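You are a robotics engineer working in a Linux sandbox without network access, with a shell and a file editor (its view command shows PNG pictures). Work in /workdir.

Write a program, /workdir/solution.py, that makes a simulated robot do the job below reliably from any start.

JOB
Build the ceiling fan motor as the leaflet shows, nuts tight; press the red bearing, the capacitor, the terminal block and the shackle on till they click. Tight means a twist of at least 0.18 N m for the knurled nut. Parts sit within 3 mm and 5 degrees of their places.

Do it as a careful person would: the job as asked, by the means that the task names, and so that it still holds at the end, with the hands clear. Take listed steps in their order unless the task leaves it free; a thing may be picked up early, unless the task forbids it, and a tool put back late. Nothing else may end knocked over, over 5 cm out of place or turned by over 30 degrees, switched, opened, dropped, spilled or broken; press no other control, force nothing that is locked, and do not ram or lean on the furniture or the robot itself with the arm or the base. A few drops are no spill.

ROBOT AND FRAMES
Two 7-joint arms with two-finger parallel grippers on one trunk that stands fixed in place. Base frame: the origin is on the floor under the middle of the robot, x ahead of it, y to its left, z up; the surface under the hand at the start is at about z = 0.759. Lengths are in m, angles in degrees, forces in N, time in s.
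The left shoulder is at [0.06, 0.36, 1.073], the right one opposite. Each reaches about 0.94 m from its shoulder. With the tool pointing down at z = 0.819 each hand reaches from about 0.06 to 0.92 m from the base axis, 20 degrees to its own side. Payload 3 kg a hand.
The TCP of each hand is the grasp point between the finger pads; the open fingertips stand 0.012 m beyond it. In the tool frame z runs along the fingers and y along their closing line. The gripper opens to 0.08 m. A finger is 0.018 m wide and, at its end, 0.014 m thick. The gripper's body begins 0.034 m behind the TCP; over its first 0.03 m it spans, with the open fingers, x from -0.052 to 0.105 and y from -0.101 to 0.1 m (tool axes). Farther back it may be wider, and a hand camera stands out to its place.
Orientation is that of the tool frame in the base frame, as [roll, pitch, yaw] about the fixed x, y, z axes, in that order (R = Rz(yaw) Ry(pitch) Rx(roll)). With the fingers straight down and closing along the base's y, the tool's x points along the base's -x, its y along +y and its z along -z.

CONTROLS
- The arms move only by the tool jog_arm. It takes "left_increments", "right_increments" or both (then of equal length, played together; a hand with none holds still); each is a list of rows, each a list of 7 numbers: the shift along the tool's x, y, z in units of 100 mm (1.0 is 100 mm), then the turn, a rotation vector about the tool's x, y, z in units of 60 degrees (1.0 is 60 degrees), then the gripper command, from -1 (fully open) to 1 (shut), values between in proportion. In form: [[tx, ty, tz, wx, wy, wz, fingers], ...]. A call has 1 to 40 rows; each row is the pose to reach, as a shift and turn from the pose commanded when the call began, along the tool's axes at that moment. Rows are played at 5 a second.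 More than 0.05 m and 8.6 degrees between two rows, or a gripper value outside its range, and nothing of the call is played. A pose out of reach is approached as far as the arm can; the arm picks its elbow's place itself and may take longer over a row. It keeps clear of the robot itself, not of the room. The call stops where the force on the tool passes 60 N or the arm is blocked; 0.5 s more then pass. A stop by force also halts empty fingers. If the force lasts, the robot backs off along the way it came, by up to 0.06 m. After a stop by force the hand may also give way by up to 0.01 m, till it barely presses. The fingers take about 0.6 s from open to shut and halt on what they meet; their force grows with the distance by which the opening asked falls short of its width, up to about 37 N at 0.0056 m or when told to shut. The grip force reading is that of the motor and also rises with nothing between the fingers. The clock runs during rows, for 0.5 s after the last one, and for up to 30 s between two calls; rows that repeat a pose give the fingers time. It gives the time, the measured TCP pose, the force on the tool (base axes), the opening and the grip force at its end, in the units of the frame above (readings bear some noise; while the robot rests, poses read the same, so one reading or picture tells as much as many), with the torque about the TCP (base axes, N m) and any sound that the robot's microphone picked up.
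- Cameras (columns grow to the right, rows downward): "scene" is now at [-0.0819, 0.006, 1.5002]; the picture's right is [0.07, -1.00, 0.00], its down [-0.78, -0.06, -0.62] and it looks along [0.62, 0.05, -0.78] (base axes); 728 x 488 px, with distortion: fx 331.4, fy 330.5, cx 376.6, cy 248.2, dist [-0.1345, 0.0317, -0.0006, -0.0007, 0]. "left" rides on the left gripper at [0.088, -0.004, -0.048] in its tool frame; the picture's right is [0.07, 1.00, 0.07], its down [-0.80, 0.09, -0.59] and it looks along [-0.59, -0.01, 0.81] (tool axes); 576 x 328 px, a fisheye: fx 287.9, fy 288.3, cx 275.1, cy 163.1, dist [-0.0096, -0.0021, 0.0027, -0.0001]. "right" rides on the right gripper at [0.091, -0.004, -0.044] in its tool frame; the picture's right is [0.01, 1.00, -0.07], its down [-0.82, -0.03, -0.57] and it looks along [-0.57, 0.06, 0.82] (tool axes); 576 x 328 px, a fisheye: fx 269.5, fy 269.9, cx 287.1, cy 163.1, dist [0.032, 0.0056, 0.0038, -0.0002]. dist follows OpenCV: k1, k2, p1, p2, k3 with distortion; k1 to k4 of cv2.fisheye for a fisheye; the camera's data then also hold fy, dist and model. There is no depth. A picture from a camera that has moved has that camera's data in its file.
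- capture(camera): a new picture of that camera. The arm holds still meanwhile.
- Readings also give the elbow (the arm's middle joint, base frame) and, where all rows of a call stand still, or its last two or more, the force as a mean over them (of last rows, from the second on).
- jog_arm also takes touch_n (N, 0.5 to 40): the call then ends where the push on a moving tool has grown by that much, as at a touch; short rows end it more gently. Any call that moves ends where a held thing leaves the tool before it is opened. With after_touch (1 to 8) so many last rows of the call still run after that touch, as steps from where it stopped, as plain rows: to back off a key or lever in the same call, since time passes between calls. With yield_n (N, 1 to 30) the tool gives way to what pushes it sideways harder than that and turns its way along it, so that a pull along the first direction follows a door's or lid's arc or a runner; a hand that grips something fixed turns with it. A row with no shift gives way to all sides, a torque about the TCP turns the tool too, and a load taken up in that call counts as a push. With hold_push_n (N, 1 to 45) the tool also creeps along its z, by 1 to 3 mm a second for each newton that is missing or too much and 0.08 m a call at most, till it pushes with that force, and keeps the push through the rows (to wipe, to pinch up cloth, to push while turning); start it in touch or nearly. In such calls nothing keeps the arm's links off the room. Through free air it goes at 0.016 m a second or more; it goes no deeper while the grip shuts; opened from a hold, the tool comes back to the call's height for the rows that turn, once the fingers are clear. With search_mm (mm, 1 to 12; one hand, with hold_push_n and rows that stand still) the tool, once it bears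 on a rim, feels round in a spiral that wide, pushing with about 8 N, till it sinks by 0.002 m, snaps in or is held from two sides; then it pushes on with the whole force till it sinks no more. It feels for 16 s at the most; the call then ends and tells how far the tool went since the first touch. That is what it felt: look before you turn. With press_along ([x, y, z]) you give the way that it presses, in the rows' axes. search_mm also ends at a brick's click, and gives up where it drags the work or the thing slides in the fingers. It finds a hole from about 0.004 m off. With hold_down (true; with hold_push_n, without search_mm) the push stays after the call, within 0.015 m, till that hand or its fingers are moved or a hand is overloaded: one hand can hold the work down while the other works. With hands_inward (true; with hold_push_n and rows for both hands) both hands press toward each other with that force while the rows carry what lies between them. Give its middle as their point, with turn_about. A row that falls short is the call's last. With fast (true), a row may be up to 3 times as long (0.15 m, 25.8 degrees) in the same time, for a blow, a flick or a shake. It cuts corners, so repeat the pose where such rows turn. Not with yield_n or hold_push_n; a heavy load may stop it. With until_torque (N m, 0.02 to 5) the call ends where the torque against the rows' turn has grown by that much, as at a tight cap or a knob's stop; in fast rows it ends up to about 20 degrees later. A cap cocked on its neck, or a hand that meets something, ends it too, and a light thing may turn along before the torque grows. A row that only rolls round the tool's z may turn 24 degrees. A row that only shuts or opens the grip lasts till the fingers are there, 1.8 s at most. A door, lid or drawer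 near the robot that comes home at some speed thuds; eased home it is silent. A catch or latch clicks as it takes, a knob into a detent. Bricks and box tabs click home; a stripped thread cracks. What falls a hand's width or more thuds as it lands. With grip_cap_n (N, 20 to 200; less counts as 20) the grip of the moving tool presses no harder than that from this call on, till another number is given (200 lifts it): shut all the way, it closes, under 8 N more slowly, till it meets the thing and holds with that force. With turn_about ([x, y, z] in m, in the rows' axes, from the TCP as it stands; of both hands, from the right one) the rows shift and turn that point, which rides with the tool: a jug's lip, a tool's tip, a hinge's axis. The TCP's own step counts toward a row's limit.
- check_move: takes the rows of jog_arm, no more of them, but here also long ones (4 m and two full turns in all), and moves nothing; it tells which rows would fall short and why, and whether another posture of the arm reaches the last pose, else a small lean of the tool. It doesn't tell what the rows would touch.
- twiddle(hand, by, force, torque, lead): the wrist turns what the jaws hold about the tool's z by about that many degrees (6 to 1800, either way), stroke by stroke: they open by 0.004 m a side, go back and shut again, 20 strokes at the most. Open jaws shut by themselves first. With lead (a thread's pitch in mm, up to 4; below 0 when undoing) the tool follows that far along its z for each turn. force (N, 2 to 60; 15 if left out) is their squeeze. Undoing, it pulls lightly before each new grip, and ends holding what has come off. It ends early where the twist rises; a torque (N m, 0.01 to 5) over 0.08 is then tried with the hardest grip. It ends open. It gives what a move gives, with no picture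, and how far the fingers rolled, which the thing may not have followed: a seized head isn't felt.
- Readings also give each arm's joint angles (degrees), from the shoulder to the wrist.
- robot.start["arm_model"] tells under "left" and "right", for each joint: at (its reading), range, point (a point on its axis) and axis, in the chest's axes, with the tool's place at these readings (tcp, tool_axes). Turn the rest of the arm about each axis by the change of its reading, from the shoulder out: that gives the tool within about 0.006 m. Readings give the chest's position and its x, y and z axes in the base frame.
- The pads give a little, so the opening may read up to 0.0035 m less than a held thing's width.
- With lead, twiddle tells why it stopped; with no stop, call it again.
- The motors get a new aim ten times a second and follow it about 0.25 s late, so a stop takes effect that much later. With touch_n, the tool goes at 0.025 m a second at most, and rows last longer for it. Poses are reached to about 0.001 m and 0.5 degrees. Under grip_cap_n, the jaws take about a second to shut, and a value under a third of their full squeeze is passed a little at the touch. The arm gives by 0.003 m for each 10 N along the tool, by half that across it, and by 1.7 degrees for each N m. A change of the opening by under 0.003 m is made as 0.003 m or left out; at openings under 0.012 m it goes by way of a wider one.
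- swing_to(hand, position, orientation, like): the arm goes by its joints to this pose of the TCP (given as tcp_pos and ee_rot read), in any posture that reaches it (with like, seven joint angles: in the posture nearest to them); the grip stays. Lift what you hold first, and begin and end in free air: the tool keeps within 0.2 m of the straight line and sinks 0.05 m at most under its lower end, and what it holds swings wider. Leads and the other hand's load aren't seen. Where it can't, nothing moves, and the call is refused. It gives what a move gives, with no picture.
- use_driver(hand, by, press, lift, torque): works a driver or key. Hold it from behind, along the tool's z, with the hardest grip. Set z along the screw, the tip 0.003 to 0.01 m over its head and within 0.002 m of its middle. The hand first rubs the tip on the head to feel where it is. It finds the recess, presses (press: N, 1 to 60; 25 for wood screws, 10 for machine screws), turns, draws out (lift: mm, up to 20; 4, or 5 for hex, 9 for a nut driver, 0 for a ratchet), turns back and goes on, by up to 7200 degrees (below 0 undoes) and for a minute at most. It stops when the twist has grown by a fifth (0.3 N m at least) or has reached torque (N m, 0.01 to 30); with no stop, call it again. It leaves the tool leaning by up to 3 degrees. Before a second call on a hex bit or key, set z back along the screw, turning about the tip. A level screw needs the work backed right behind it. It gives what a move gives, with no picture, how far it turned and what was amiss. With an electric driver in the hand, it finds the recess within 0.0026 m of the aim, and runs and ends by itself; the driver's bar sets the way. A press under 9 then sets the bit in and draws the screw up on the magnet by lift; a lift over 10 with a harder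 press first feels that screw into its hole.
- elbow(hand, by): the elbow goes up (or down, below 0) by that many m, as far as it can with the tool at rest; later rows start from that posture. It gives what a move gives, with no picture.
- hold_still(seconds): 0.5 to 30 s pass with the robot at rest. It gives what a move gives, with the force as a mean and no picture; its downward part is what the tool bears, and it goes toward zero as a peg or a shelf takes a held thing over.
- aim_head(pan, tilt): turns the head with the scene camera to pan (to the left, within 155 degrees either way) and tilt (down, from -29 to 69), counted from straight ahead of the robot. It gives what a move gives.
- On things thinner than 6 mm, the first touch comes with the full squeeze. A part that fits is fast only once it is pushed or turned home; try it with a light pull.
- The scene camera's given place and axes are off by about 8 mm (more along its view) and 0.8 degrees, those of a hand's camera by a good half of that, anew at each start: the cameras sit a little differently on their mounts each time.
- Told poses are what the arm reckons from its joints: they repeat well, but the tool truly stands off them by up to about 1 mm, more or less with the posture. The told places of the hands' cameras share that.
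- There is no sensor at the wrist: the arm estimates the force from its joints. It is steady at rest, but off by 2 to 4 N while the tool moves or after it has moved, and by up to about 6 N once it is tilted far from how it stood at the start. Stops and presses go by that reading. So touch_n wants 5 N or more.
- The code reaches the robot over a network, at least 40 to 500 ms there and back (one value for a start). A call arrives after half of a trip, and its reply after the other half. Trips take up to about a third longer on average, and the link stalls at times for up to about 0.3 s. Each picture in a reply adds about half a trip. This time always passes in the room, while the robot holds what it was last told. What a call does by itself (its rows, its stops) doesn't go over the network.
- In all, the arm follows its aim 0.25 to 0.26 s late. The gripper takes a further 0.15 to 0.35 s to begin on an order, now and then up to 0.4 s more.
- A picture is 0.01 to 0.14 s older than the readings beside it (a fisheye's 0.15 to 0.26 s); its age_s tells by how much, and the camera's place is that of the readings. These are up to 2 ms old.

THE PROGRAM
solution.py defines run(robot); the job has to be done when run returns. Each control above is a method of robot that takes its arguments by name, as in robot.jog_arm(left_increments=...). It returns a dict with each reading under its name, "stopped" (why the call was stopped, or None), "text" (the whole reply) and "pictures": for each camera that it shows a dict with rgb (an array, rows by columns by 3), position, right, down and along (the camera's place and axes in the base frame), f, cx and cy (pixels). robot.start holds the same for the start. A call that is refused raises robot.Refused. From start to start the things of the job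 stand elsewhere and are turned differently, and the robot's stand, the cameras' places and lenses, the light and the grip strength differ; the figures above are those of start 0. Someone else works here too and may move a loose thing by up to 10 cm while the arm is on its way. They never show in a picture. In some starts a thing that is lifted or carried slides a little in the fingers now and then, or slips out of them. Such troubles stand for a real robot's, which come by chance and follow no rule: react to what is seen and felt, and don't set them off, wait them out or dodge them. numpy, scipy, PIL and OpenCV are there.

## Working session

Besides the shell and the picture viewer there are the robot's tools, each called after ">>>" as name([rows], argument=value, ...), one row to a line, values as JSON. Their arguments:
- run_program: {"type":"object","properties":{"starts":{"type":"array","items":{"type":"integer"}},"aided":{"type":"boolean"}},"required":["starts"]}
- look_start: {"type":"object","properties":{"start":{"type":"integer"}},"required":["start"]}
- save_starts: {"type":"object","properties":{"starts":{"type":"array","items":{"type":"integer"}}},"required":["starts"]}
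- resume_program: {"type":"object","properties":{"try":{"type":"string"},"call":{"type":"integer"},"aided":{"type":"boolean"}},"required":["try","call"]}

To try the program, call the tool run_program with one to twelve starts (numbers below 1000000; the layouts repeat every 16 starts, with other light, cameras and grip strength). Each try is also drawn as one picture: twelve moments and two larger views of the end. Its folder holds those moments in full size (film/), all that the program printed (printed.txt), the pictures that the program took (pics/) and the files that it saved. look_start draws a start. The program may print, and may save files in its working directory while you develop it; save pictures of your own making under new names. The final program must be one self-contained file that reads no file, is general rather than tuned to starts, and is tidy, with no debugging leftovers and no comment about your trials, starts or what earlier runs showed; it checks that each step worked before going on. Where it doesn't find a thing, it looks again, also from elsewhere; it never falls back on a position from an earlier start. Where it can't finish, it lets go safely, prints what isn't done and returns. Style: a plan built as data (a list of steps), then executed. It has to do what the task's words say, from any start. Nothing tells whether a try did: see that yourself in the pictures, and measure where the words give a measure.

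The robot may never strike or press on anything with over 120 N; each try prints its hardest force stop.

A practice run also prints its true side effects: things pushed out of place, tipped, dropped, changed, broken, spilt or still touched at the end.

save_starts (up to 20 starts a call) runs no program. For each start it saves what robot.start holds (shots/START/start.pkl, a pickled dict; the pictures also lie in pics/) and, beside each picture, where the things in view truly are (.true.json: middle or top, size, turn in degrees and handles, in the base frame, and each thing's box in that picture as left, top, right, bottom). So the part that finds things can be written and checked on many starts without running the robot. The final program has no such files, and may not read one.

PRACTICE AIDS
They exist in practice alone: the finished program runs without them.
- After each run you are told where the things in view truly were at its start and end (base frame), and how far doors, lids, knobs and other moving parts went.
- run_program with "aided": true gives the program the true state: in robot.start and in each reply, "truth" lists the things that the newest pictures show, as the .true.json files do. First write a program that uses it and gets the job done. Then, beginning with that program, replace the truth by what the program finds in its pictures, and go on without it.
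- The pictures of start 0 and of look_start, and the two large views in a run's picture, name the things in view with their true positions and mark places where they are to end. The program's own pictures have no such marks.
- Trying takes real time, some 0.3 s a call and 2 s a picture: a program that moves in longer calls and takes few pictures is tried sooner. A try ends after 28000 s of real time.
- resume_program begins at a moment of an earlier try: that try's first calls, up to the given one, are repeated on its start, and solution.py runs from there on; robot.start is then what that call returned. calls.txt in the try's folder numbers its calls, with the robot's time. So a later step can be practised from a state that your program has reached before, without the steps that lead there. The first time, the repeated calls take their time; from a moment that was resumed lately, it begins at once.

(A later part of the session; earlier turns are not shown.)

```bash
cd /workdir; cat src/e_arm.py src/f_bench.py
```

```text
# ------------------------------------------------------------------------- arms

DOWN = np.diag([-1.0, 1.0, -1.0])  # fingers down, the camera on the robot's side
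WIDEST = 80 * MM
FINGERTIP = 12 * MM  # beyond the TCP
HALF_PAD = 9 * MM
HAND = [box((-18, 18), (-100, 100), (-40, -32.5)), box((-22, 26), (-103, 103), (-110, -40)),
        box((-54, -22), (-19, 19), (-83, -42)), tube(52, -270, -108)]


class Kinematics:
    """Forward and inverse kinematics of one arm, with its elbow kept upright."""
    FOLDED = 0.228  # the wrist stays this far from the plumb line of the shoulder

    def __init__(self, model, chest):
        self.rest = np.array(model["at"])
        self.limits = np.array(model["range"])
        self.points = chest.apply(model["point"])
        self.axes = unit(np.array(model["axis"]) @ chest.rot.T)
        self.tool = chest @ Pose(model["tcp"], Rotation.from_matrix(np.transpose(model["tool_axes"])).as_matrix())
        self.shoulder = self.points[0]

    def forward(self, angles):
        """The tool's pose, and a point and the direction of each joint's axis."""
        moved, points, axes = Pose(), [], []
        for point, axis, change in zip(self.points, self.axes, angles - self.rest):
            points.append(moved.apply(point))
            axes.append(moved.rot @ axis)
            rot = turn(axis, change)
            moved = moved @ Pose(point - rot @ point, rot)
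        return moved @ self.tool, np.array(points), np.array(axes)

    def sweep(self, first, last):
        """The tool's poses on the way from one set of joint angles to another."""
        count = int(np.abs((last - first) * (4, 4, 4, 4, 2, 2, 1)).max() / 4) + 3
        return [self.forward(angles)[0] for angles in np.linspace(first, last, count)]

    def guess(self, goal):
        """Joint angles with the arm toward a pose and the tool turned as in it."""
        sense = np.sign(self.axes[0, 2])  # the two arms mirror each other
        angles = np.array([sense * heading(goal.pos - 0.2 * goal.axis - self.shoulder), 0, 0, 125, 0, 55, 0])
        axes = self.forward(angles)[2]
        angles[4] = turn_vector(turn_onto(axes[5], unit(np.cross(sense * axes[4], goal.axis)))) @ axes[4]
        angles[5] = angle_between(sense * axes[4], goal.axis)
        tool, _, axes = self.forward(angles)
        angles[6] = turn_vector(goal.rot @ tool.rot.T) @ axes[6]
        return angles

    def solve(self, goal, margin=10):
        """Joint angles for a tool pose, or None where it cannot be reached with ease."""
        angles, free = self.guess(goal), [0, 1, 3, 4, 5, 6]
        for _ in range(30):
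            tool, points, axes = self.forward(angles)
            error = np.r_[goal.pos - tool.pos, 0.2 * cv2.Rodrigues(goal.rot @ tool.rot.T)[0].ravel()]
            if np.linalg.norm(error) < 0.3 * MM:
                angles[6] = self.limits[6].mean() + wrap(angles[6] - self.limits[6].mean())
                room = np.delete(np.minimum(angles - self.limits[:, 0], self.limits[:, 1] - angles), 3)
                unfolded = np.linalg.norm((points[4] - self.shoulder)[:2]) - self.FOLDED
                easy = min(*room, angles[3] - 40, angles[5] - 5, unfolded / MM + 8) > margin
                return angles if easy else None
            jacobian = np.c_[np.cross(axes, tool.pos - points), 0.2 * axes][free].T
            step = np.degrees(np.linalg.solve(jacobian.T @ jacobian + 1e-5 * np.eye(6), jacobian.T @ error))
            angles[free] += step * min(1, 20 / np.abs(step).max())
        return None


class Arm:
    """One arm with its gripper and hand camera."""

    def __init__(self, robot, side):
        start = robot.start
        self.robot, self.side = robot, side
        self.inward = 1 if side == "right" else -1
        chest = Pose(start["chest position"], np.transpose(start["chest axes"]))
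        self.kinematics = Kinematics(start["arm_model"][side], chest)
        self.mount_error, self.tints, self.heard = Pose(), [], ""
        self._read(start)
        self.aim, self.opening = self.pose, WIDEST
        self.told_mount = self.pose.inverse() @ self.look().told
        camera = box((-14, 14), (-14, 14), (-31, -3)).moved(self.told_mount)
        self.body = np.vstack([solid.surface(6 * MM) for solid in (*HAND, camera)])

    def _read(self, reply):
        def reading(name):
            return np.array(reply[f"{self.side}_{name}"], float)

        self.pose = Pose(reading("tcp_pos"), Rotation.from_euler("xyz", reading("ee_rot"), degrees=True).as_matrix())
        self.force, self.torque = reading("force"), reading("wrist_torque")
        self.gap, self.angles, self.elbow = float(reading("finger_gap")), reading("joint angles"), reading("elbow")
        self.stopped = reply["stopped"]
        self.heard += " ".join(line for line in reply["text"].splitlines() if "heard" in line)
        self.reply = reply  # DEV
        log_reply(self)  # DEV

    @property
    def mount(self):
        """The camera's pose in the tool frame."""
        return self.told_mount @ self.mount_error

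    def outline(self, gap):
        """Points all over the hand at an opening, in the tool frame."""
        return np.vstack([finger_points(gap), self.body])

    def strain(self, tool):
        """A cost that grows as a tool pose departs from the arm's easiest."""
        out = tool.pos - self.kinematics.shoulder
        easiest = Pose(rot=turn(Z, heading(out) + 20 * self.inward) @ DOWN)
        return (tool.offset(easiest)[1] / 70) ** 2 + 40 * max(0.0, np.linalg.norm(out[:2]) - 0.5)

    def look(self):
        data = self.robot.capture(camera=self.side)["pictures"][self.side]
        picture = Picture(data, self.mount_error, self.pose, self.gap)
        if self.gap > 0.9 * WIDEST or not self.tints:
            self.tints.append(picture.finger_tint)
        picture.white = np.median(self.tints, axis=0)
        log_picture(self, picture, data)  # DEV
        return picture

    def _rows(self, poses):
        """As many of the poses as one call takes, as its argument."""
        grip, rows = float(np.clip(1 - 2 * self.opening / WIDEST, -1, 1)), []
        for pose in poses[:40]:
            step = self.aim.inverse() @ pose
            swing = turn_vector(step.rot)
            if np.linalg.norm(swing) > 170:
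                break
            rows.append([*(step.pos * 10).tolist(), *(swing / 60).tolist(), grip])
        return {f"{self.side}_increments": rows}, len(rows)

    def can_follow(self, poses):
        reply = self.robot.check_move(**self._rows(poses[::-1][::len(poses) // 20 + 1][::-1])[0])
        if "short" in reply["text"]: log("check_move", reply["text"])  # DEV
        return "short" not in reply["text"]

    def follow(self, poses, **options):
        """Plays poses as rows; tells whether all were played."""
        while poses:
            rows, count = self._rows(poses)
            self._read(self.robot.jog_arm(**rows, **options))
            self.aim, poses = poses[count - 1], poses[count:]
            fell_short = not self.aim.near(self.pose, 22 * MM, 4)
            if self.stopped or fell_short or "hold_push_n" in options:
                self.aim = self.pose.shifted(-0.3 * MM * self.force[2] * Z * (self.force[2] > 5))
                return not (self.stopped or fell_short)
        return True

    def move(self, goal, stride=40 * MM, **options):
        """Goes straight to a pose."""
        return self.follow(line(self.aim, goal, stride) + [goal], **options)

    def settle(self, goal):
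        """Goes to a pose in free air, and takes up what the arm misses it by."""
        if not self.aim.near(goal, 0.05 * MM, 0.05):
            self.move(goal, 10 * MM)
        for _ in range(3):
            if self.pose.near(goal, 0.15 * MM, 0.15):
                break
            self.aim = self.pose
            self.move(goal, 10 * MM)

    def grip(self, opening):
        self.opening = opening
        self.follow([self.aim] * 2)

    def swing(self, goal, angles):
        """Goes to a pose by the joints, into the posture of those angles; tells whether it could."""
        euler = Rotation.from_matrix(goal.rot).as_euler("xyz", degrees=True)
        try:
            self._read(self.robot.swing_to(hand=self.side, position=goal.pos.tolist(),
                                           orientation=euler.tolist(), like=angles.tolist()))
        except self.robot.Refused:
            log("NOTE", "swing refused", sys.exc_info()[1])  # DEV
            return False
        self.aim = self.pose
        if np.abs(self.angles - angles).max() > 8 or not self.pose.near(goal, 2 * MM, 1): log("NOTE", "swing off", (self.angles - angles) * MM, self.pose.offset(goal))  # DEV
        if self.stopped:
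            raise Trouble(f"the {self.side} arm was stopped ({self.stopped})")
        return True


@lru_cache(maxsize=64)
def finger_points(gap):
    return np.vstack([solid.surface(3 * MM) for solid in finger_solids(gap)])


def line(start, goal, stride, swing=7.5):
    """Evenly spaced poses from just after start to goal."""
    shift, spin = goal.pos - start.pos, turn_vector(goal.rot @ start.rot.T)
    count = int(max(1, np.ceil(np.linalg.norm(shift) / stride), np.ceil(np.linalg.norm(spin) / swing)))
    return [start.shifted(shift * k / count).turned(turn(spin, k / count)) for k in range(1, count + 1)]


def paced(path, stride):
    """Rows along a chain of poses, about a stride apart, that begin and end gently."""
    fine = [pose for a, b in zip(path, path[1:]) for pose in line(a, b, stride / 8, 1.0)]
    rows = [path[0]]
    for k, (pose, following) in enumerate(zip(fine, fine[1:])):
        share = min(1.0, 0.3 + min(k, len(fine) - k) / 20)
        if not rows[-1].near(following, share * stride, share * 8):
            rows.append(pose)
    return rows[1:] + [path[-1]] * 2


# ------------------------------------------------------------------------- the bench

# The bench and what is fixed to it: x range, y range and top, in millimetres of the bench frame.
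TABLE, BOARD, RAISED = -51, -42, -34
FURNITURE = {
    "right board": ((-125, 210), (-465, -120), BOARD),
    "left board": ((-130, 125), (115, 460), BOARD),
    "stand": ((-100, 100), (-100, 100), BOARD),
    "machine bed": ((135, 600), (-35, 700), 0),
    "spare stator": ((150, 600), (-35, 130), 25),
    "winding head": ((230, 600), (200, 450), 220),
    "machine": ((340, 600), (-110, 700), 250),
    "leaflet": ((280, 600), (-540, -110), 220),
}
WALL = -601
BENCH_TOP = ((-166, 270), (-600, 600))

# The parts to be fitted, the easiest to tell apart first.
KIT = [COVER, ROTOR, CARRIER, STATOR, BLUE_BEARING, RED_BEARING, BLOCK, CAPACITOR, *4 * [NUT], COLLAR, SHACKLE,
       SPACER, *4 * [WASHER]]


@dataclass(eq=False)
class Part:
    """A thing on the bench. Its pose is None while it is lost or in a hand.

    seat: once it is fitted, where it belongs in the housing's frame.
    """
    shape: Shape
    pose: Pose = None
    seat: Pose = None
    last_seen: np.ndarray = None

    @property
    def middle(self):
        return self.pose.apply(self.shape.middle)

    def lose(self, where):
        self.pose, self.last_seen = None, where


class Relief:
    """The heights of the bench and of some parts on it, on a millimetre grid."""
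    CORNER, SIZE = np.array([-500, -800]), np.array([1100, 1600])

    def __init__(self, frame, parts, floor=TABLE):
        self.frame = frame
        self.heights = np.full(self.SIZE, floor, np.float32)
        self.taken = np.zeros(self.SIZE, np.uint8)
        for xs, ys, top in FURNITURE.values():
            self.heights[slice(*xs - self.CORNER[0]), slice(*ys - self.CORNER[1])] = max(top, floor)
        for part in parts:
            cells, z = self.cells(part.pose.apply(part.shape.fine_skin))
            np.maximum.at(self.heights.ravel(), cells, np.float32(z))
            self.taken.flat[cells] = part.shape in (HOUSING, *KIT)
        self._grown = {}

    def cells(self, points):
        """Flat grid indices and heights of base-frame points."""
        local = self.frame.local(points) / MM
        index = np.clip(np.rint(local[..., :2]).astype(int) - self.CORNER, 0, self.SIZE - 1)
        return index[..., 0] * self.SIZE[1] + index[..., 1], local[..., 2]

    def depth(self, points, margin=1):
        """How far each point lies under the tallest thing within margin millimetres of it."""
        if margin not in self._grown:
            ticks = np.arange(-margin, margin + 1)
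            self._grown[margin] = cv2.dilate(self.heights, np.uint8(np.hypot(ticks, ticks[:, None]) < margin + 0.5))
        cells, z = self.cells(points)
        return (self._grown[margin].ravel()[cells] - z) * MM

    def vacant(self, points):
        """Which points lie over the bare bench, clear of every part."""
        taken = cv2.morphologyEx(self.taken, cv2.MORPH_CLOSE, cv2.getStructuringElement(cv2.MORPH_ELLIPSE, (17, 17)))
        return ((taken == 0) & (self.heights < RAISED + 2)).ravel()[self.cells(points)[0]]


@lru_cache(maxsize=2)
def joined(parts):
    """One shape for several fitted parts."""
    return Shape("motor", [solid.moved(part.seat) for part in parts for solid in part.shape.solids], period=90)


class Bench:
    """What is known of the bench and of the things on it."""

    def __init__(self, frame):
        self.frame = frame
        self.housing = Part(HOUSING, frame, seat=Pose())
        self.parts = [self.housing] + [Part(shape) for shape in KIT]
        self.floors = frame.pos[2] + np.array([TABLE, BOARD, RAISED]) * MM

    def known(self, without=None):
        return [part for part in self.parts if part.pose and part is not without]

    def lost(self, without=None):
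        return [part for part in self.parts if not part.pose and part is not without]

    def fitted(self, shape=None):
        return [part for part in self.parts if part.seat and shape in (None, part.shape)]

    def relief(self, without=None):
        return Relief(self.frame, self.known(without))

    def airspace(self, without=None):
        """The relief, raised everywhere to the height of the tallest lost part."""
        floor = max([TABLE] + [BOARD + part.shape.height / MM for part in self.lost(without)])
        return Relief(self.frame, self.known(without), floor)

    def wall_gap(self, points):
        return self.frame.local(points)[..., 1].min(-1) - WALL * MM

    def blockers(self, point, without=None):
        """The solids of the parts round a point."""
        near = [p for p in self.known(without) if np.linalg.norm(p.middle - point) < p.shape.radius + 70 * MM]
        return [solid.moved(part.pose) for part in near for solid in part.shape.body]

    def has_room(self, shape, pose):
        """Whether a part could be there: over the bench, and not inside another part."""
        middle, skin = pose.apply(shape.middle), pose.apply(thinned(shape.skin, 200))
        inside = np.any([solid.distance(skin) < -0.7 * MM for solid in self.blockers(middle)], axis=0)
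        over = all(low < value < high for value, (low, high) in zip(self.frame.local(middle) / MM, BENCH_TOP))
        return over and inside.mean() < 0.04

    def search(self, pictures, on_parts=False):
        """Looks in some pictures for the lost parts, on the bare bench or on top of other parts."""
        (x0, x1), (y0, y1) = BENCH_TOP
        cells = self.frame.apply(grid(np.arange(x0, x1, 2), np.arange(y0, y1, 2), [BOARD - 2])[:, :, 0] * MM)
        for shape in dict.fromkeys(part.shape for part in self.lost()):
            lost, relief = [part for part in self.lost() if part.shape is shape], self.relief()
            if on_parts:
                cells[..., 2] += relief.depth(cells, 3)
            spots = likely_spots(shape, pictures, cells, len(lost) + 4 + 4 * on_parts, relief.vacant(cells) != on_parts)
            finds = [recognise(shape, spot, pictures, spot[2] + np.array([-8, -4, 0, 4]) * MM if on_parts else self.floors,
                               self.blockers(spot)) for spot in spots]
            FINDS[shape.name] = finds  # DEV
            for score, pose in sorted(finds, key=lambda find: -find[0]):
                fits_in = self.has_room(shape, pose) and (on_parts or relief.vacant(pose.apply(shape.middle)))
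                if lost and score > shape.least and fits_in:
                    lost.pop().pose = pose
                    relief = self.relief()
                    log("found", shape.name, pose.apply(shape.middle), "tilt", pose.tilt, [round(float(f[0]), 2) for f in finds])  # DEV

    def add_props(self):
        """Notes the sticks and the stand under the parts that still lie on theirs."""
        for part in self.known():
            raised = part.shape is STATOR or part.pose.pos[2] > self.floors[1:].mean()
            if part.shape in PROPS and raised and part.pose.tilt < 10:
                self.parts.append(Part(PROPS[part.shape], Pose(part.pose.pos, self.frame.rot)))

    def take_stock(self, pictures):
        """Counts those loose parts as lost whose places the pictures show to be empty."""
        ticks = np.arange(-4, 5) * MM
        for part in self.known():
            if part.seat or part.shape not in KIT:
                continue
            skin, blockers = part.pose.apply(thinned(part.shape.skin, 60)), self.blockers(part.middle, part)
            witnesses = [p for p in pictures
                         if np.linalg.norm(p.pose.pos - part.middle) < 0.3 and p.sees(skin, blockers).mean() > 0.85]
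            scores = [match(part.shape, part.pose, [p], grid(ticks, ticks, [0]).reshape(-1, 3), blockers).max()
                      for p in witnesses]
            if scores and max(scores) < 0.6 * part.shape.least:
                log("missing", part.shape.name, scores)  # DEV
                part.lose(part.middle)

    def track_motor(self, pictures, guide=None, blockers=()):
        """Follows the housing, which stands loose, and then the fitted part that guides the next one."""
        large = tuple(part for part in self.fitted() if part.shape.radius > 60 * MM)
        motor, before = joined(large), self.housing.pose
        small = [s.moved(part.pose) for part in self.known() if part not in large for s in part.shape.body
                 if np.linalg.norm(part.middle - before.pos) < 0.13]
        hiding = [*blockers, *small]
        ticks = np.arange(-12, 13) * MM
        shifts = grid(ticks, ticks, [0]).reshape(-1, 3)
        scores = match(motor, before, pictures, shifts, hiding)
        if scores.max() < HOUSING.least:
            log("motor not seen", scores.max())  # DEV
            return False
        change = fit(motor, before.shifted(shifts[scores.argmax()]), pictures, SLIDE, COARSE, hiding) @ before.inverse()
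        for part in self.fitted():
            part.pose = change @ part.pose
        log("motor", scores.max(), self.housing.pose.pos, "moved", self.housing.pose.pos - before.pos, change.yaw)  # DEV
        for part in self.fitted(guide) if guide else ():
            before = part.pose  # DEV
            part.pose = fit(guide, part.pose, pictures, SLIDE, FINE, [*blockers, *self.blockers(part.middle, part)])
            log("  guide", guide.name, part.pose.pos - before.pos, part.pose.yaw - before.yaw)  # DEV
        return True

    def free_spot(self, part):
        """A point on a board with much room round it, not far from a part."""
        relief = self.relief(without=part)
        room = cv2.distanceTransform(np.uint8(relief.heights == BOARD), cv2.DIST_L2, 3)[::5, ::5] * MM
        spots = self.frame.apply((grid(*map(np.arange, room.shape), [0])[:, :, 0] * 5 + (*Relief.CORNER, BOARD)) * MM)
        merit = (np.minimum(room, part.shape.radius + 50 * MM) - 0.05 * np.linalg.norm(spots - part.middle, axis=2)
                 - 0.2 * np.abs(spots[..., 0] - 0.5) - (room < part.shape.radius / 2))
        return spots.reshape(-1, 3)[merit.argmax()]
```

```bash
cd /workdir; cat src/g_grasp.py src/h_shop.py src/i_hold.py
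```

```text
# ------------------------------------------------------------------------- grasps

@dataclass
class Grasp:
    """A way to hold a part: the tool's pose in the part's frame, and the width between the pads.

    grounded: whether the fingertips have to be set down on what the part lies on.
    """
    tool: Pose
    width: float
    cost: float
    grounded: bool = False


def pinches(width, low, pitches, best=0, rolls=(0,), yaws=(0,), depth=9, off_axis=0.0, cost=0):
    """Grasps across a part's axis, in millimetres. The pads reach down to low and past the axis by depth."""
    grasps = []
    for yaw, pitch, roll in itertools.product(yaws, pitches, rolls):
        rot = turn(Z, yaw) @ turn(X, roll) @ turn(Y, pitch) @ DOWN
        pinch = np.array([0, off_axis, low + depth * abs(rot[2, 2])]) * MM + HALF_PAD * abs(rot[2, 0]) * Z
        tool = Pose(pinch - rot[:, 2] * (FINGERTIP - depth * MM), rot)
        grasps.append(Grasp(tool, width * MM, cost + 0.15 * abs(pitch - best) + 1.5 * abs(roll), grounded=0 < low < 1))
    return grasps


SLIGHT, STEEP = (0, 15, -15, 30, -30), (0, 15, -15, 30, -30, 45, -45, 60, -60, 75, -75, 90, -90)
GRASPS = {
    RED_BEARING: pinches(35, 4.5, STEEP[:7], depth=4),
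    ROTOR: pinches(11.5, 1.5, SLIGHT[:3], yaws=(0, 180), off_axis=70.25),
    STATOR: pinches(14, 95, SLIGHT),
    SPACER: pinches(23, 2.5, STEEP[:7]),
    BLUE_BEARING: pinches(35, 2, STEEP[:7]),
    COVER: pinches(46, 21.5, (*SLIGHT, 45), best=45, yaws=range(0, 90, 15)),
    WASHER: (pinches(18, -3, SLIGHT[:3], rolls=(0, 4, -4, 8, -8), depth=4)
             + pinches(18, 0.8, (0,), depth=1, cost=40)),
    NUT: pinches(25, 10.5, STEEP, depth=7),
    COLLAR: pinches(32, 4, STEEP[:7], depth=7),
    CARRIER: pinches(26.6, 7, SLIGHT, yaws=(0, 180), depth=7) + pinches(26.6, 12, SLIGHT, yaws=(90, 270), depth=5, cost=8),
    BLOCK: pinches(31.4, 7.5, STEEP, depth=5) + pinches(17.6, 7.5, STEEP, yaws=(90,), depth=5, cost=2),
    CAPACITOR: pinches(27, 26, STEEP, depth=6),
    SHACKLE: pinches(29, 33, STEEP, yaws=(90,), depth=5) + pinches(25, 33, STEEP, depth=5, cost=4),
}

# Clearance round the hand in millimetres, the room beside each pad, and the cost of working that close.
CLOSENESS = ((6, 8.5 * MM, 0), (3, 5.5 * MM, 5), (1, 3.5 * MM, 20))


@dataclass
class Transfer:
    """How a part gets to a goal: grasp, opening, and the part's end pose in the goal's frame."""
    arm: Arm
    grasp: Grasp
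    opening: float
    goal: Pose
    spin: Pose


def within_reach(bench, arm, tool):
    """Whether the arm gets there on its own side of the robot, with its elbow clear of the wall."""
    angles = arm.kinematics.solve(tool) if tool.pos[1] * arm.inward < 0.27 else None
    if angles is None:
        return False
    shoulder, _, _, elbow, wrist, *_ = (bench.wall_gap(point[None]) for point in arm.kinematics.forward(angles)[1])
    return elbow > min(0.13, shoulder - 0.02) and wrist > 0.09


def plan_transfer(bench, arms, part, goals, drop, shunned=()):
    """The easiest way to take a part and let it go at most drop above one of the goals, or None.

    shunned: tool poses at which taking it has not worked.
    """
    crowded, cleared = bench.relief(), bench.relief(without=part)

    def for_taking(arm, grasp, tool):
        if tool.axis[2] < -0.3 and cleared.depth(tool.apply(finger_points(grasp.width))).max() < 0:
            for margin, slack, cost in CLOSENESS:
                hand = tool.apply(arm.outline(grasp.width + 2 * slack))
                if crowded.depth(hand, margin).max() < 0 and bench.wall_gap(hand) > 2 * margin * MM:
                    repeats = sum(tool.near(other, 30 * MM, 25) for other in shunned)
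                    yield cost + arm.strain(tool) + 0.03 * (180 - tool.tilt) + 6 * repeats, grasp.width + 2 * slack
                    return

    def for_leaving(arm, grasp, tool):
        hand = tool.apply(arm.outline(grasp.width + 7 * MM))
        for margin, _, cost in CLOSENESS:
            rise = max(0.0, cleared.depth(hand, margin).max())
            if rise <= drop:
                yield cost + arm.strain(tool) + 3 * rise / drop
                return

    options = []
    for arm, grasp in itertools.product(arms, GRASPS[part.shape]):
        grips = [(spin, spin @ grasp.tool) for spin in part.shape.spins]
        takes = [(*take, spin, part.pose @ grip) for spin, grip in grips for take in for_taking(arm, grasp, part.pose @ grip)]
        leaves = [(cost, goal, spin, goal @ grip) for goal in goals if takes for spin, grip in grips
                  for cost in for_leaving(arm, grasp, goal @ grip)]
        for (take_cost, opening, first, start), (leave_cost, goal, second, end) in itertools.product(takes, leaves):
            cost = grasp.cost + take_cost + leave_cost + start.offset(end)[1] * (0.3 if part.shape is STATOR else 0.02)
            options.append((cost, start, end, arm, grasp, opening, goal, first, second))
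    reaches = lru_cache(maxsize=None)(within_reach)
    for cost, start, end, arm, grasp, opening, goal, first, second in sorted(options, key=lambda option: option[0]):
        if reaches(bench, arm, start) and reaches(bench, arm, end) and reaches(bench, arm, end.shifted(0.1 * Z)):
            log("plan", part.shape.name, arm.side, "cost", cost, "pitch", 180 - grasp.tool.tilt, "open", opening / MM, "yaws", start.yaw - 180, end.yaw - 180, "tilts", 180 - start.tilt, 180 - end.tilt, len(options))  # DEV
            return Transfer(arm, replace(grasp, tool=first @ grasp.tool), opening, goal, second @ first.inverse())
    return None


# ------------------------------------------------------------------------- moving and looking

# Views of the housing for calibrating a camera: yaw toward the other arm, tilt and distance.
CALIBRATION_VIEWS = ((0, 0, 0.30), (0, 30, 0.22), (-55, 0, 0.19), (0, 0, 0.17),
                     (60, 25, 0.21), (110, 0, 0.18), (170, 0, 0.20), (120, 25, 0.26))
# Points of the bench frame to look at for a view of the whole bench, and to wait at.
SURVEY_POINTS = ((-0.06, -0.03), (-0.06, -0.18), (0.1, -0.2), (0.1, -0.35), (-0.06, -0.33), (-0.06, -0.48), (0.1, -0.5),
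                 (-0.06, 0.5), (0.04, 0.43), (-0.06, 0.36), (-0.06, 0.22), (0.05, 0.22), (0.05, 0.1), (-0.06, 0.08))
PARKING = {"right": (0.1, -0.38, 0.2), "left": (0.06, 0.46, 0.2)}


class Workshop:
    """The two arms at the bench. One arm works at a time while the other waits aside."""

    def __init__(self, robot):
        self.robot = robot
        self.arms = [Arm(robot, "right"), Arm(robot, "left")]
        self.bench = Bench(Pose((0.5, 0.0, 0.81)))  # straight ahead, until the housing has been seen
        self.working = None
        self.motor_seen_by = None

    def arm_for(self, point):
        return self.arms[int(self.bench.frame.local(point)[1] > 0.02)]

    def engage(self, arm):
        """Makes an arm the working one, and parks the other."""
        if self.working not in (None, arm):
            self.park(self.working)
        self.working = arm

    def park(self, arm):
        self.travel(arm, Pose(self.bench.frame.apply(PARKING[arm.side]), DOWN))

    def travel(self, arm, goal, hold=None):
        """Moves a hand to a pose anywhere over the bench: briskly if it is empty, else low and gently."""
        self.engage(arm)
        arm.aim = arm.pose
        points = np.vstack([arm.outline(arm.opening), finger_points(round(arm.gap, 3))])
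        if hold:
            points = np.vstack([points, hold.pose.apply(hold.part.shape.skin)])
        airspace = self.bench.airspace(without=hold and hold.part)
        for way in (self.glide, self.swing) if hold else (self.swing, self.glide):
            path = way(arm, goal, points, airspace)
            if path:
                if not arm.follow(paced(path, 22 * MM if hold else 45 * MM)):
                    raise Trouble(f"the {arm.side} arm did not get through ({arm.stopped})")
                return
        raise Trouble(f"there is no way for the {arm.side} arm")

    def glide(self, arm, goal, points, airspace):
        """A path to goal that carries the points just over everything in the way, or None."""
        first, last = (arm.kinematics.solve(pose, margin=-10) for pose in (arm.aim, goal))
        if last is None:
            return None
        path = [arm.aim, *arm.kinematics.sweep(arm.angles if first is None else first, last)[1:-1], goal]
        for k, pose in enumerate(path):
            wanted = min(4 * k, 4 * (len(path) - 1 - k), 20) * MM
            path[k] = pose.shifted(max(0.0, wanted - self.bench.wall_gap(pose.apply(points))) * self.bench.frame.rot[:, 1])
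        heights = np.array([pose.pos[2] + airspace.depth(pose.apply(points), 12).max() + 12 * MM for pose in path])
        heights = np.maximum(heights, min(arm.aim.pos[2], goal.pos[2]))
        heights[[0, -1]] = np.maximum(heights[[0, -1]], (arm.aim.pos[2], goal.pos[2]))
        heights = grey_dilation(heights, structure=-10 * MM * np.maximum(np.abs(np.arange(-25, 26)) - 1, 0), mode="nearest")
        heights = np.minimum(np.maximum.accumulate(heights), np.maximum.accumulate(heights[::-1])[::-1])
        path = [arm.aim, *(pose.at_height(z) for pose, z in zip(path, heights)), goal]
        return path if arm.can_follow(path[1:]) else None

    def swing(self, arm, goal, points, airspace):
        """Rises as far as needed and swings over goal by the joints; gives the path from there, or None."""
        over = goal
        for _ in range(4):
            angles = arm.kinematics.solve(over, margin=0)
            if angles is None:
                break
            sweep = arm.kinematics.sweep(arm.angles, angles)
            swept = np.array([pose.apply(points) for pose in sweep])
            if self.bench.wall_gap(swept).min() < 15 * MM:
                break
            lacks = airspace.depth(swept, 12).max(1) + 14 * MM
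            if lacks.max() < 0:
                return arm.swing(over, angles) and [arm.aim, goal]
            lower_end = min(arm.aim.pos[2], over.pos[2])
            height = max(max(pose.pos[2], lower_end) + lack for pose, lack in zip(sweep, lacks) if lack >= 0) + 8 * MM
            over = goal.at_height(max(over.pos[2], height))
            if arm.aim.pos[2] < height and not arm.follow(paced([arm.aim, arm.aim.at_height(height)], 35 * MM)):
                break
        return None

    def view_pose(self, arm, point, yaw, tilt, distance):
        """The tool's pose at which its camera looks straight at a point."""
        rot = self.bench.frame.rot @ turn(Z, yaw) @ turn(Y, tilt) @ DOWN
        return Pose(point - rot @ arm.mount.apply(distance * Z), rot)

    def views(self, arm, point, distance, count=2, subject=None):
        """Pictures of a point from different sides, from which nothing stands before it."""
        bench, pictures, choices = self.bench, [], []
        airspace, others = bench.airspace(), bench.relief(without=subject)
        for yaw, tilt, extra in itertools.product(range(-180, 180, 20), (0, 15, 30), (0, 0.03, 0.07, 0.12)):
            tool = self.view_pose(arm, point, yaw, tilt, distance + extra)
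            hand, sight = tool.apply(arm.outline(WIDEST)), np.linspace(point, (tool @ arm.mount).pos, 60)[6:]
            if airspace.depth(hand, 12).max() < -15 * MM and bench.wall_gap(hand) > 25 * MM:
                hidden = others.depth(sight, 6).max() > 0
                choices.append((arm.strain(tool) + 150 * extra + 8 * hidden + 0.03 * abs(tilt - 15 * (count == 1)), tool))
        arm.opening = WIDEST
        while len(pictures) < count:
            choices.sort(key=lambda choice: choice[0] + 0.01 * choice[1].offset(arm.aim)[1])
            fresh = (tool for _, tool in choices
                     if all(angle_between((tool @ arm.mount).axis, p.pose.axis) > 35 for p in pictures))
            tool = next((tool for tool in fresh if within_reach(bench, arm, tool)), None)
            if tool is None:
                raise Trouble("there is no free view")
            self.travel(arm, tool)
            pictures.append(arm.look())
        return pictures

    def find_housing(self, pictures, floors):
        """The housing's pose in some pictures, or None."""
        cells = grid(np.arange(0.25, 0.8, 3 * MM), np.arange(-0.3, 0.3, 3 * MM), [np.mean(floors)])[:, :, 0]
        finds = [recognise(HOUSING, spot, pictures, floors) for spot in likely_spots(HOUSING, pictures, cells, 2)]
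        score, pose = max(finds, key=lambda find: find[0], default=(0, None))
        log("housing", score)  # DEV
        if score < HOUSING.least:
            return None
        pose = steady(HOUSING, pose, pictures)
        return Pose(pose.pos, turn(Z, wrap(pose.yaw, 90)))

    def get_bearings(self):
        """Finds the housing, which sets the bench frame, and calibrates both cameras over it."""
        right, left = self.arms
        self.park(right)
        for aside in (0.0, 0.12, -0.12):
            self.travel(left, self.view_pose(left, self.bench.frame.pos + aside * Y, 0, 10, 0.3))
            frame = self.find_housing([left.look()], self.bench.frame.pos[2] + np.array([-40, -30, -20]) * MM)
            if frame:
                frame = Pose(frame.pos)
                break
        for arm in (left, right):
            if not frame:
                raise Trouble("the lower housing is not to be seen")
            self.bench, pictures = Bench(frame), []
            for yaw, tilt, distance in CALIBRATION_VIEWS:
                tool = self.view_pose(arm, frame.pos, yaw * arm.inward, tilt, distance)
                if within_reach(self.bench, arm, tool):
                    self.travel(arm, tool)
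                    pictures.append(arm.look())
            arm.mount_error = find_mount_error(pictures)
            for picture in pictures:
                picture.pose = picture.told @ arm.mount_error
            frame = self.find_housing(pictures, frame.pos[2] + np.arange(-46, -13, 4) * MM)
        if not frame:
            raise Trouble("the lower housing is not to be seen")
        self.bench = Bench(frame)

    def survey(self):
        """Pictures of the whole bench."""
        points = self.bench.frame.apply([(*point, BOARD * MM) for point in SURVEY_POINTS])
        return [self.views(self.arm_for(point), point, 0.26, count=1)[0] for point in points]

    def seek(self, part):
        """Looks for a lost part: where it was last, all over the bench, then on top of other parts."""
        pictures = []
        if part.last_seen is not None:
            below = np.array([*part.last_seen[:2], self.bench.floors[2]])
            pictures = self.views(self.arm_for(below), below, 0.24, count=3)
            self.bench.take_stock(pictures)
            self.bench.search(pictures)
        if not part.pose:
            pictures += self.survey()
            self.bench.take_stock(pictures)
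            self.bench.search(pictures)
        if not part.pose:
            self.bench.search(pictures, on_parts=True)
        if not part.pose:
            raise Trouble(f"the {part.shape.name} is not to be seen")

    def examine(self, part):
        """Gets the exact pose of a loose part from close pictures, and gives these."""
        for _ in range(3):
            if not part.pose:
                self.seek(part)
            shape, blockers = part.shape, self.bench.blockers(part.middle, part)
            pictures = self.views(self.arm_for(part.middle), part.middle, 0.12 + 0.8 * shape.radius, subject=part)
            score, pose = reconsider(shape, part.pose, pictures, self.bench.floors, blockers)
            log("examine", shape.name, score, pose.apply(shape.middle), "tilt", pose.tilt, "yaw", pose.yaw, "change", pose.apply(shape.middle) - part.middle)  # DEV
            if score > shape.least:
                part.pose = pose
                self.bench.take_stock(pictures)
            else:
                part.lose(part.middle)
            self.bench.search(pictures)
            if part.pose is pose:
                return pictures
        raise Trouble(f"the {part.shape.name} is not where it seemed to be")

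    def watch_motor(self, arm, point, guide=None):
        """Takes close pictures of a point on the motor, and follows the motor in them."""
        pictures = self.views(arm, point, 0.15)
        if not self.bench.track_motor(pictures, guide):
            raise Trouble("the motor is not where it was")
        self.motor_seen_by = arm
        return pictures


# ------------------------------------------------------------------------- taking and carrying

LIGHT_TOUCH, FIRM_TOUCH = 7, 22  # newtons


class Hold:
    """A part in the fingers. pose is the part's pose in the tool frame."""

    def __init__(self, shop, part, transfer):
        self.shop, self.part, self.arm, self.grasp = shop, part, transfer.arm, transfer.grasp
        self.opening = transfer.opening
        self.pose = self.grasp.tool.inverse()
        self.looks = self.origin = None

    def take(self, pictures):
        """Goes over the part, makes sure that it is still there, and grips it."""
        shop, arm, part, grasp = self.shop, self.arm, self.part, self.grasp
        tool, arm.opening = part.pose @ grasp.tool, self.opening
        above = (shop.bench.relief().depth(tool.apply(finger_points(0)), 6).max() + 8 * MM) * Z
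        shop.travel(arm, tool.shifted(above))
        picture, blockers = arm.look(), shop.bench.blockers(part.middle, part)
        own = [p for p in (*pictures, picture) if np.array_equal(p.focal, picture.focal)]
        pose = fit(part.shape, part.pose, own, SLIDE, COARSE[2:], blockers)
        score = match(part.shape, fit(part.shape, pose, [picture], SLIDE, FINE, blockers), [picture], blockers=blockers)[0]
        log("hover", score, pose.pos - part.pose.pos, pose.yaw - part.pose.yaw, fit(part.shape, pose, [picture], SLIDE, FINE, blockers).pos - pose.pos)  # DEV
        if score < 0.4 * part.shape.least:
            raise Trouble(f"the {part.shape.name} has moved")
        part.pose, tool = pose, pose @ grasp.tool
        arm.settle(tool.shifted(above))
        if grasp.grounded:
            arm.move(tool.shifted(-3 * MM * Z), 1 * MM, touch_n=LIGHT_TOUCH)
        elif arm.move(tool, 3 * MM, touch_n=LIGHT_TOUCH):
            arm.settle(tool)
        arrived = arm.pose.near(tool, 2 * MM, 2)
        if arrived:
            arm.grip(0)
        log("gripped", arrived, arm.gap / MM, grasp.width / MM, arm.pose.pos - tool.pos)  # DEV
        if not (arrived and self.firm):
            arm.grip(self.opening)
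            arm.move(tool.shifted(above), 10 * MM)
            raise Trouble(f"the fingers missed the {part.shape.name}")
        self.origin, self.looks = part.pose, self._appearance(arm.look(), self.pose)[1]
        part.lose(part.middle)

    @property
    def firm(self):
        return -4 * MM < self.arm.gap - self.grasp.width < 2.5 * MM

    @property
    def where(self):
        """The part's pose in the base frame."""
        return self.arm.pose @ self.pose

    def tool_for(self, pose):
        return pose @ self.pose.inverse()

    def _appearance(self, picture, pose, reach=0):
        """The score and the pose in the tool frame at which the part appears between the pads."""
        pictures, ticks = [picture.in_tool_frame()], np.arange(-reach, reach + 0.5, 0.5) * MM
        shifts = grid(ticks, [0], ticks).reshape(-1, 3)
        scores = match(self.part.shape, pose, pictures, shifts) - 5 * np.linalg.norm(shifts, axis=1)
        pose = fit(self.part.shape, pose.shifted(shifts[scores.argmax()]), pictures, PINCHED)
        score = match(self.part.shape, pose, pictures)[0]
        log("in hand", score, pose.apply(self.part.shape.middle) - self.pose.apply(self.part.shape.middle), turn_vector(pose.rot @ self.pose.rot.T)[1])  # DEV
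        return score, pose

    def check(self, picture):
        """Takes note if a picture shows that the part has slid in the fingers."""
        score, looks = self._appearance(picture, self.looks, reach=7)
        unmoved = match(self.part.shape, self.looks, [picture.in_tool_frame()])[0]
        log("unmoved", unmoved)  # DEV
        if score > 1.2 * unmoved + 0.02:
            self.pose, self.looks = looks @ self.looks.inverse() @ self.pose, looks
            log("SLID")  # DEV

    def carry(self, pose):
        """Lifts the part gently and brings it to a pose."""
        if self.arm.move(self.arm.aim.shifted(8 * MM * Z), 3 * MM) and self.firm:
            self.shop.travel(self.arm, self.tool_for(pose), self)
        if not self.firm:
            raise Trouble(f"the {self.part.shape.name} slipped out")

    def lower(self, pose, touch=LIGHT_TOUCH, stride=2 * MM):
        """Moves the part to a pose until it meets something; gives how far above the pose it then is."""
        self.arm.move(self.tool_for(pose), stride, touch_n=touch)
        log("lower", touch, self.where.pos - pose.pos, "F", self.arm.force * MM, self.arm.heard)  # DEV
        return (self.where.pos - pose.pos)[2]

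    def let_go(self):
        """Takes the push off, opens, and draws the fingers up clear of the part."""
        arm = self.arm
        arm.move(arm.pose.shifted(0.3 * MM * Z), 2 * MM)
        self.part.pose = self.where
        arm.grip(self.grasp.width + 7 * MM)
        arm.move(arm.aim.shifted(20 * MM * Z), 7 * MM)

    def put_down(self, pose):
        self.carry(pose.shifted(12 * MM * Z))
        self.lower(pose.shifted(-2 * MM * Z))
        self.let_go()

    def give_back(self):
        """After a failure, puts the part back where it lay, or notes where it fell."""
        try:
            if self.origin and not self.part.pose and self.firm:
                self.put_down(self.origin)
        finally:
            if not self.part.pose:
                self.part.lose(self.where.pos)
```

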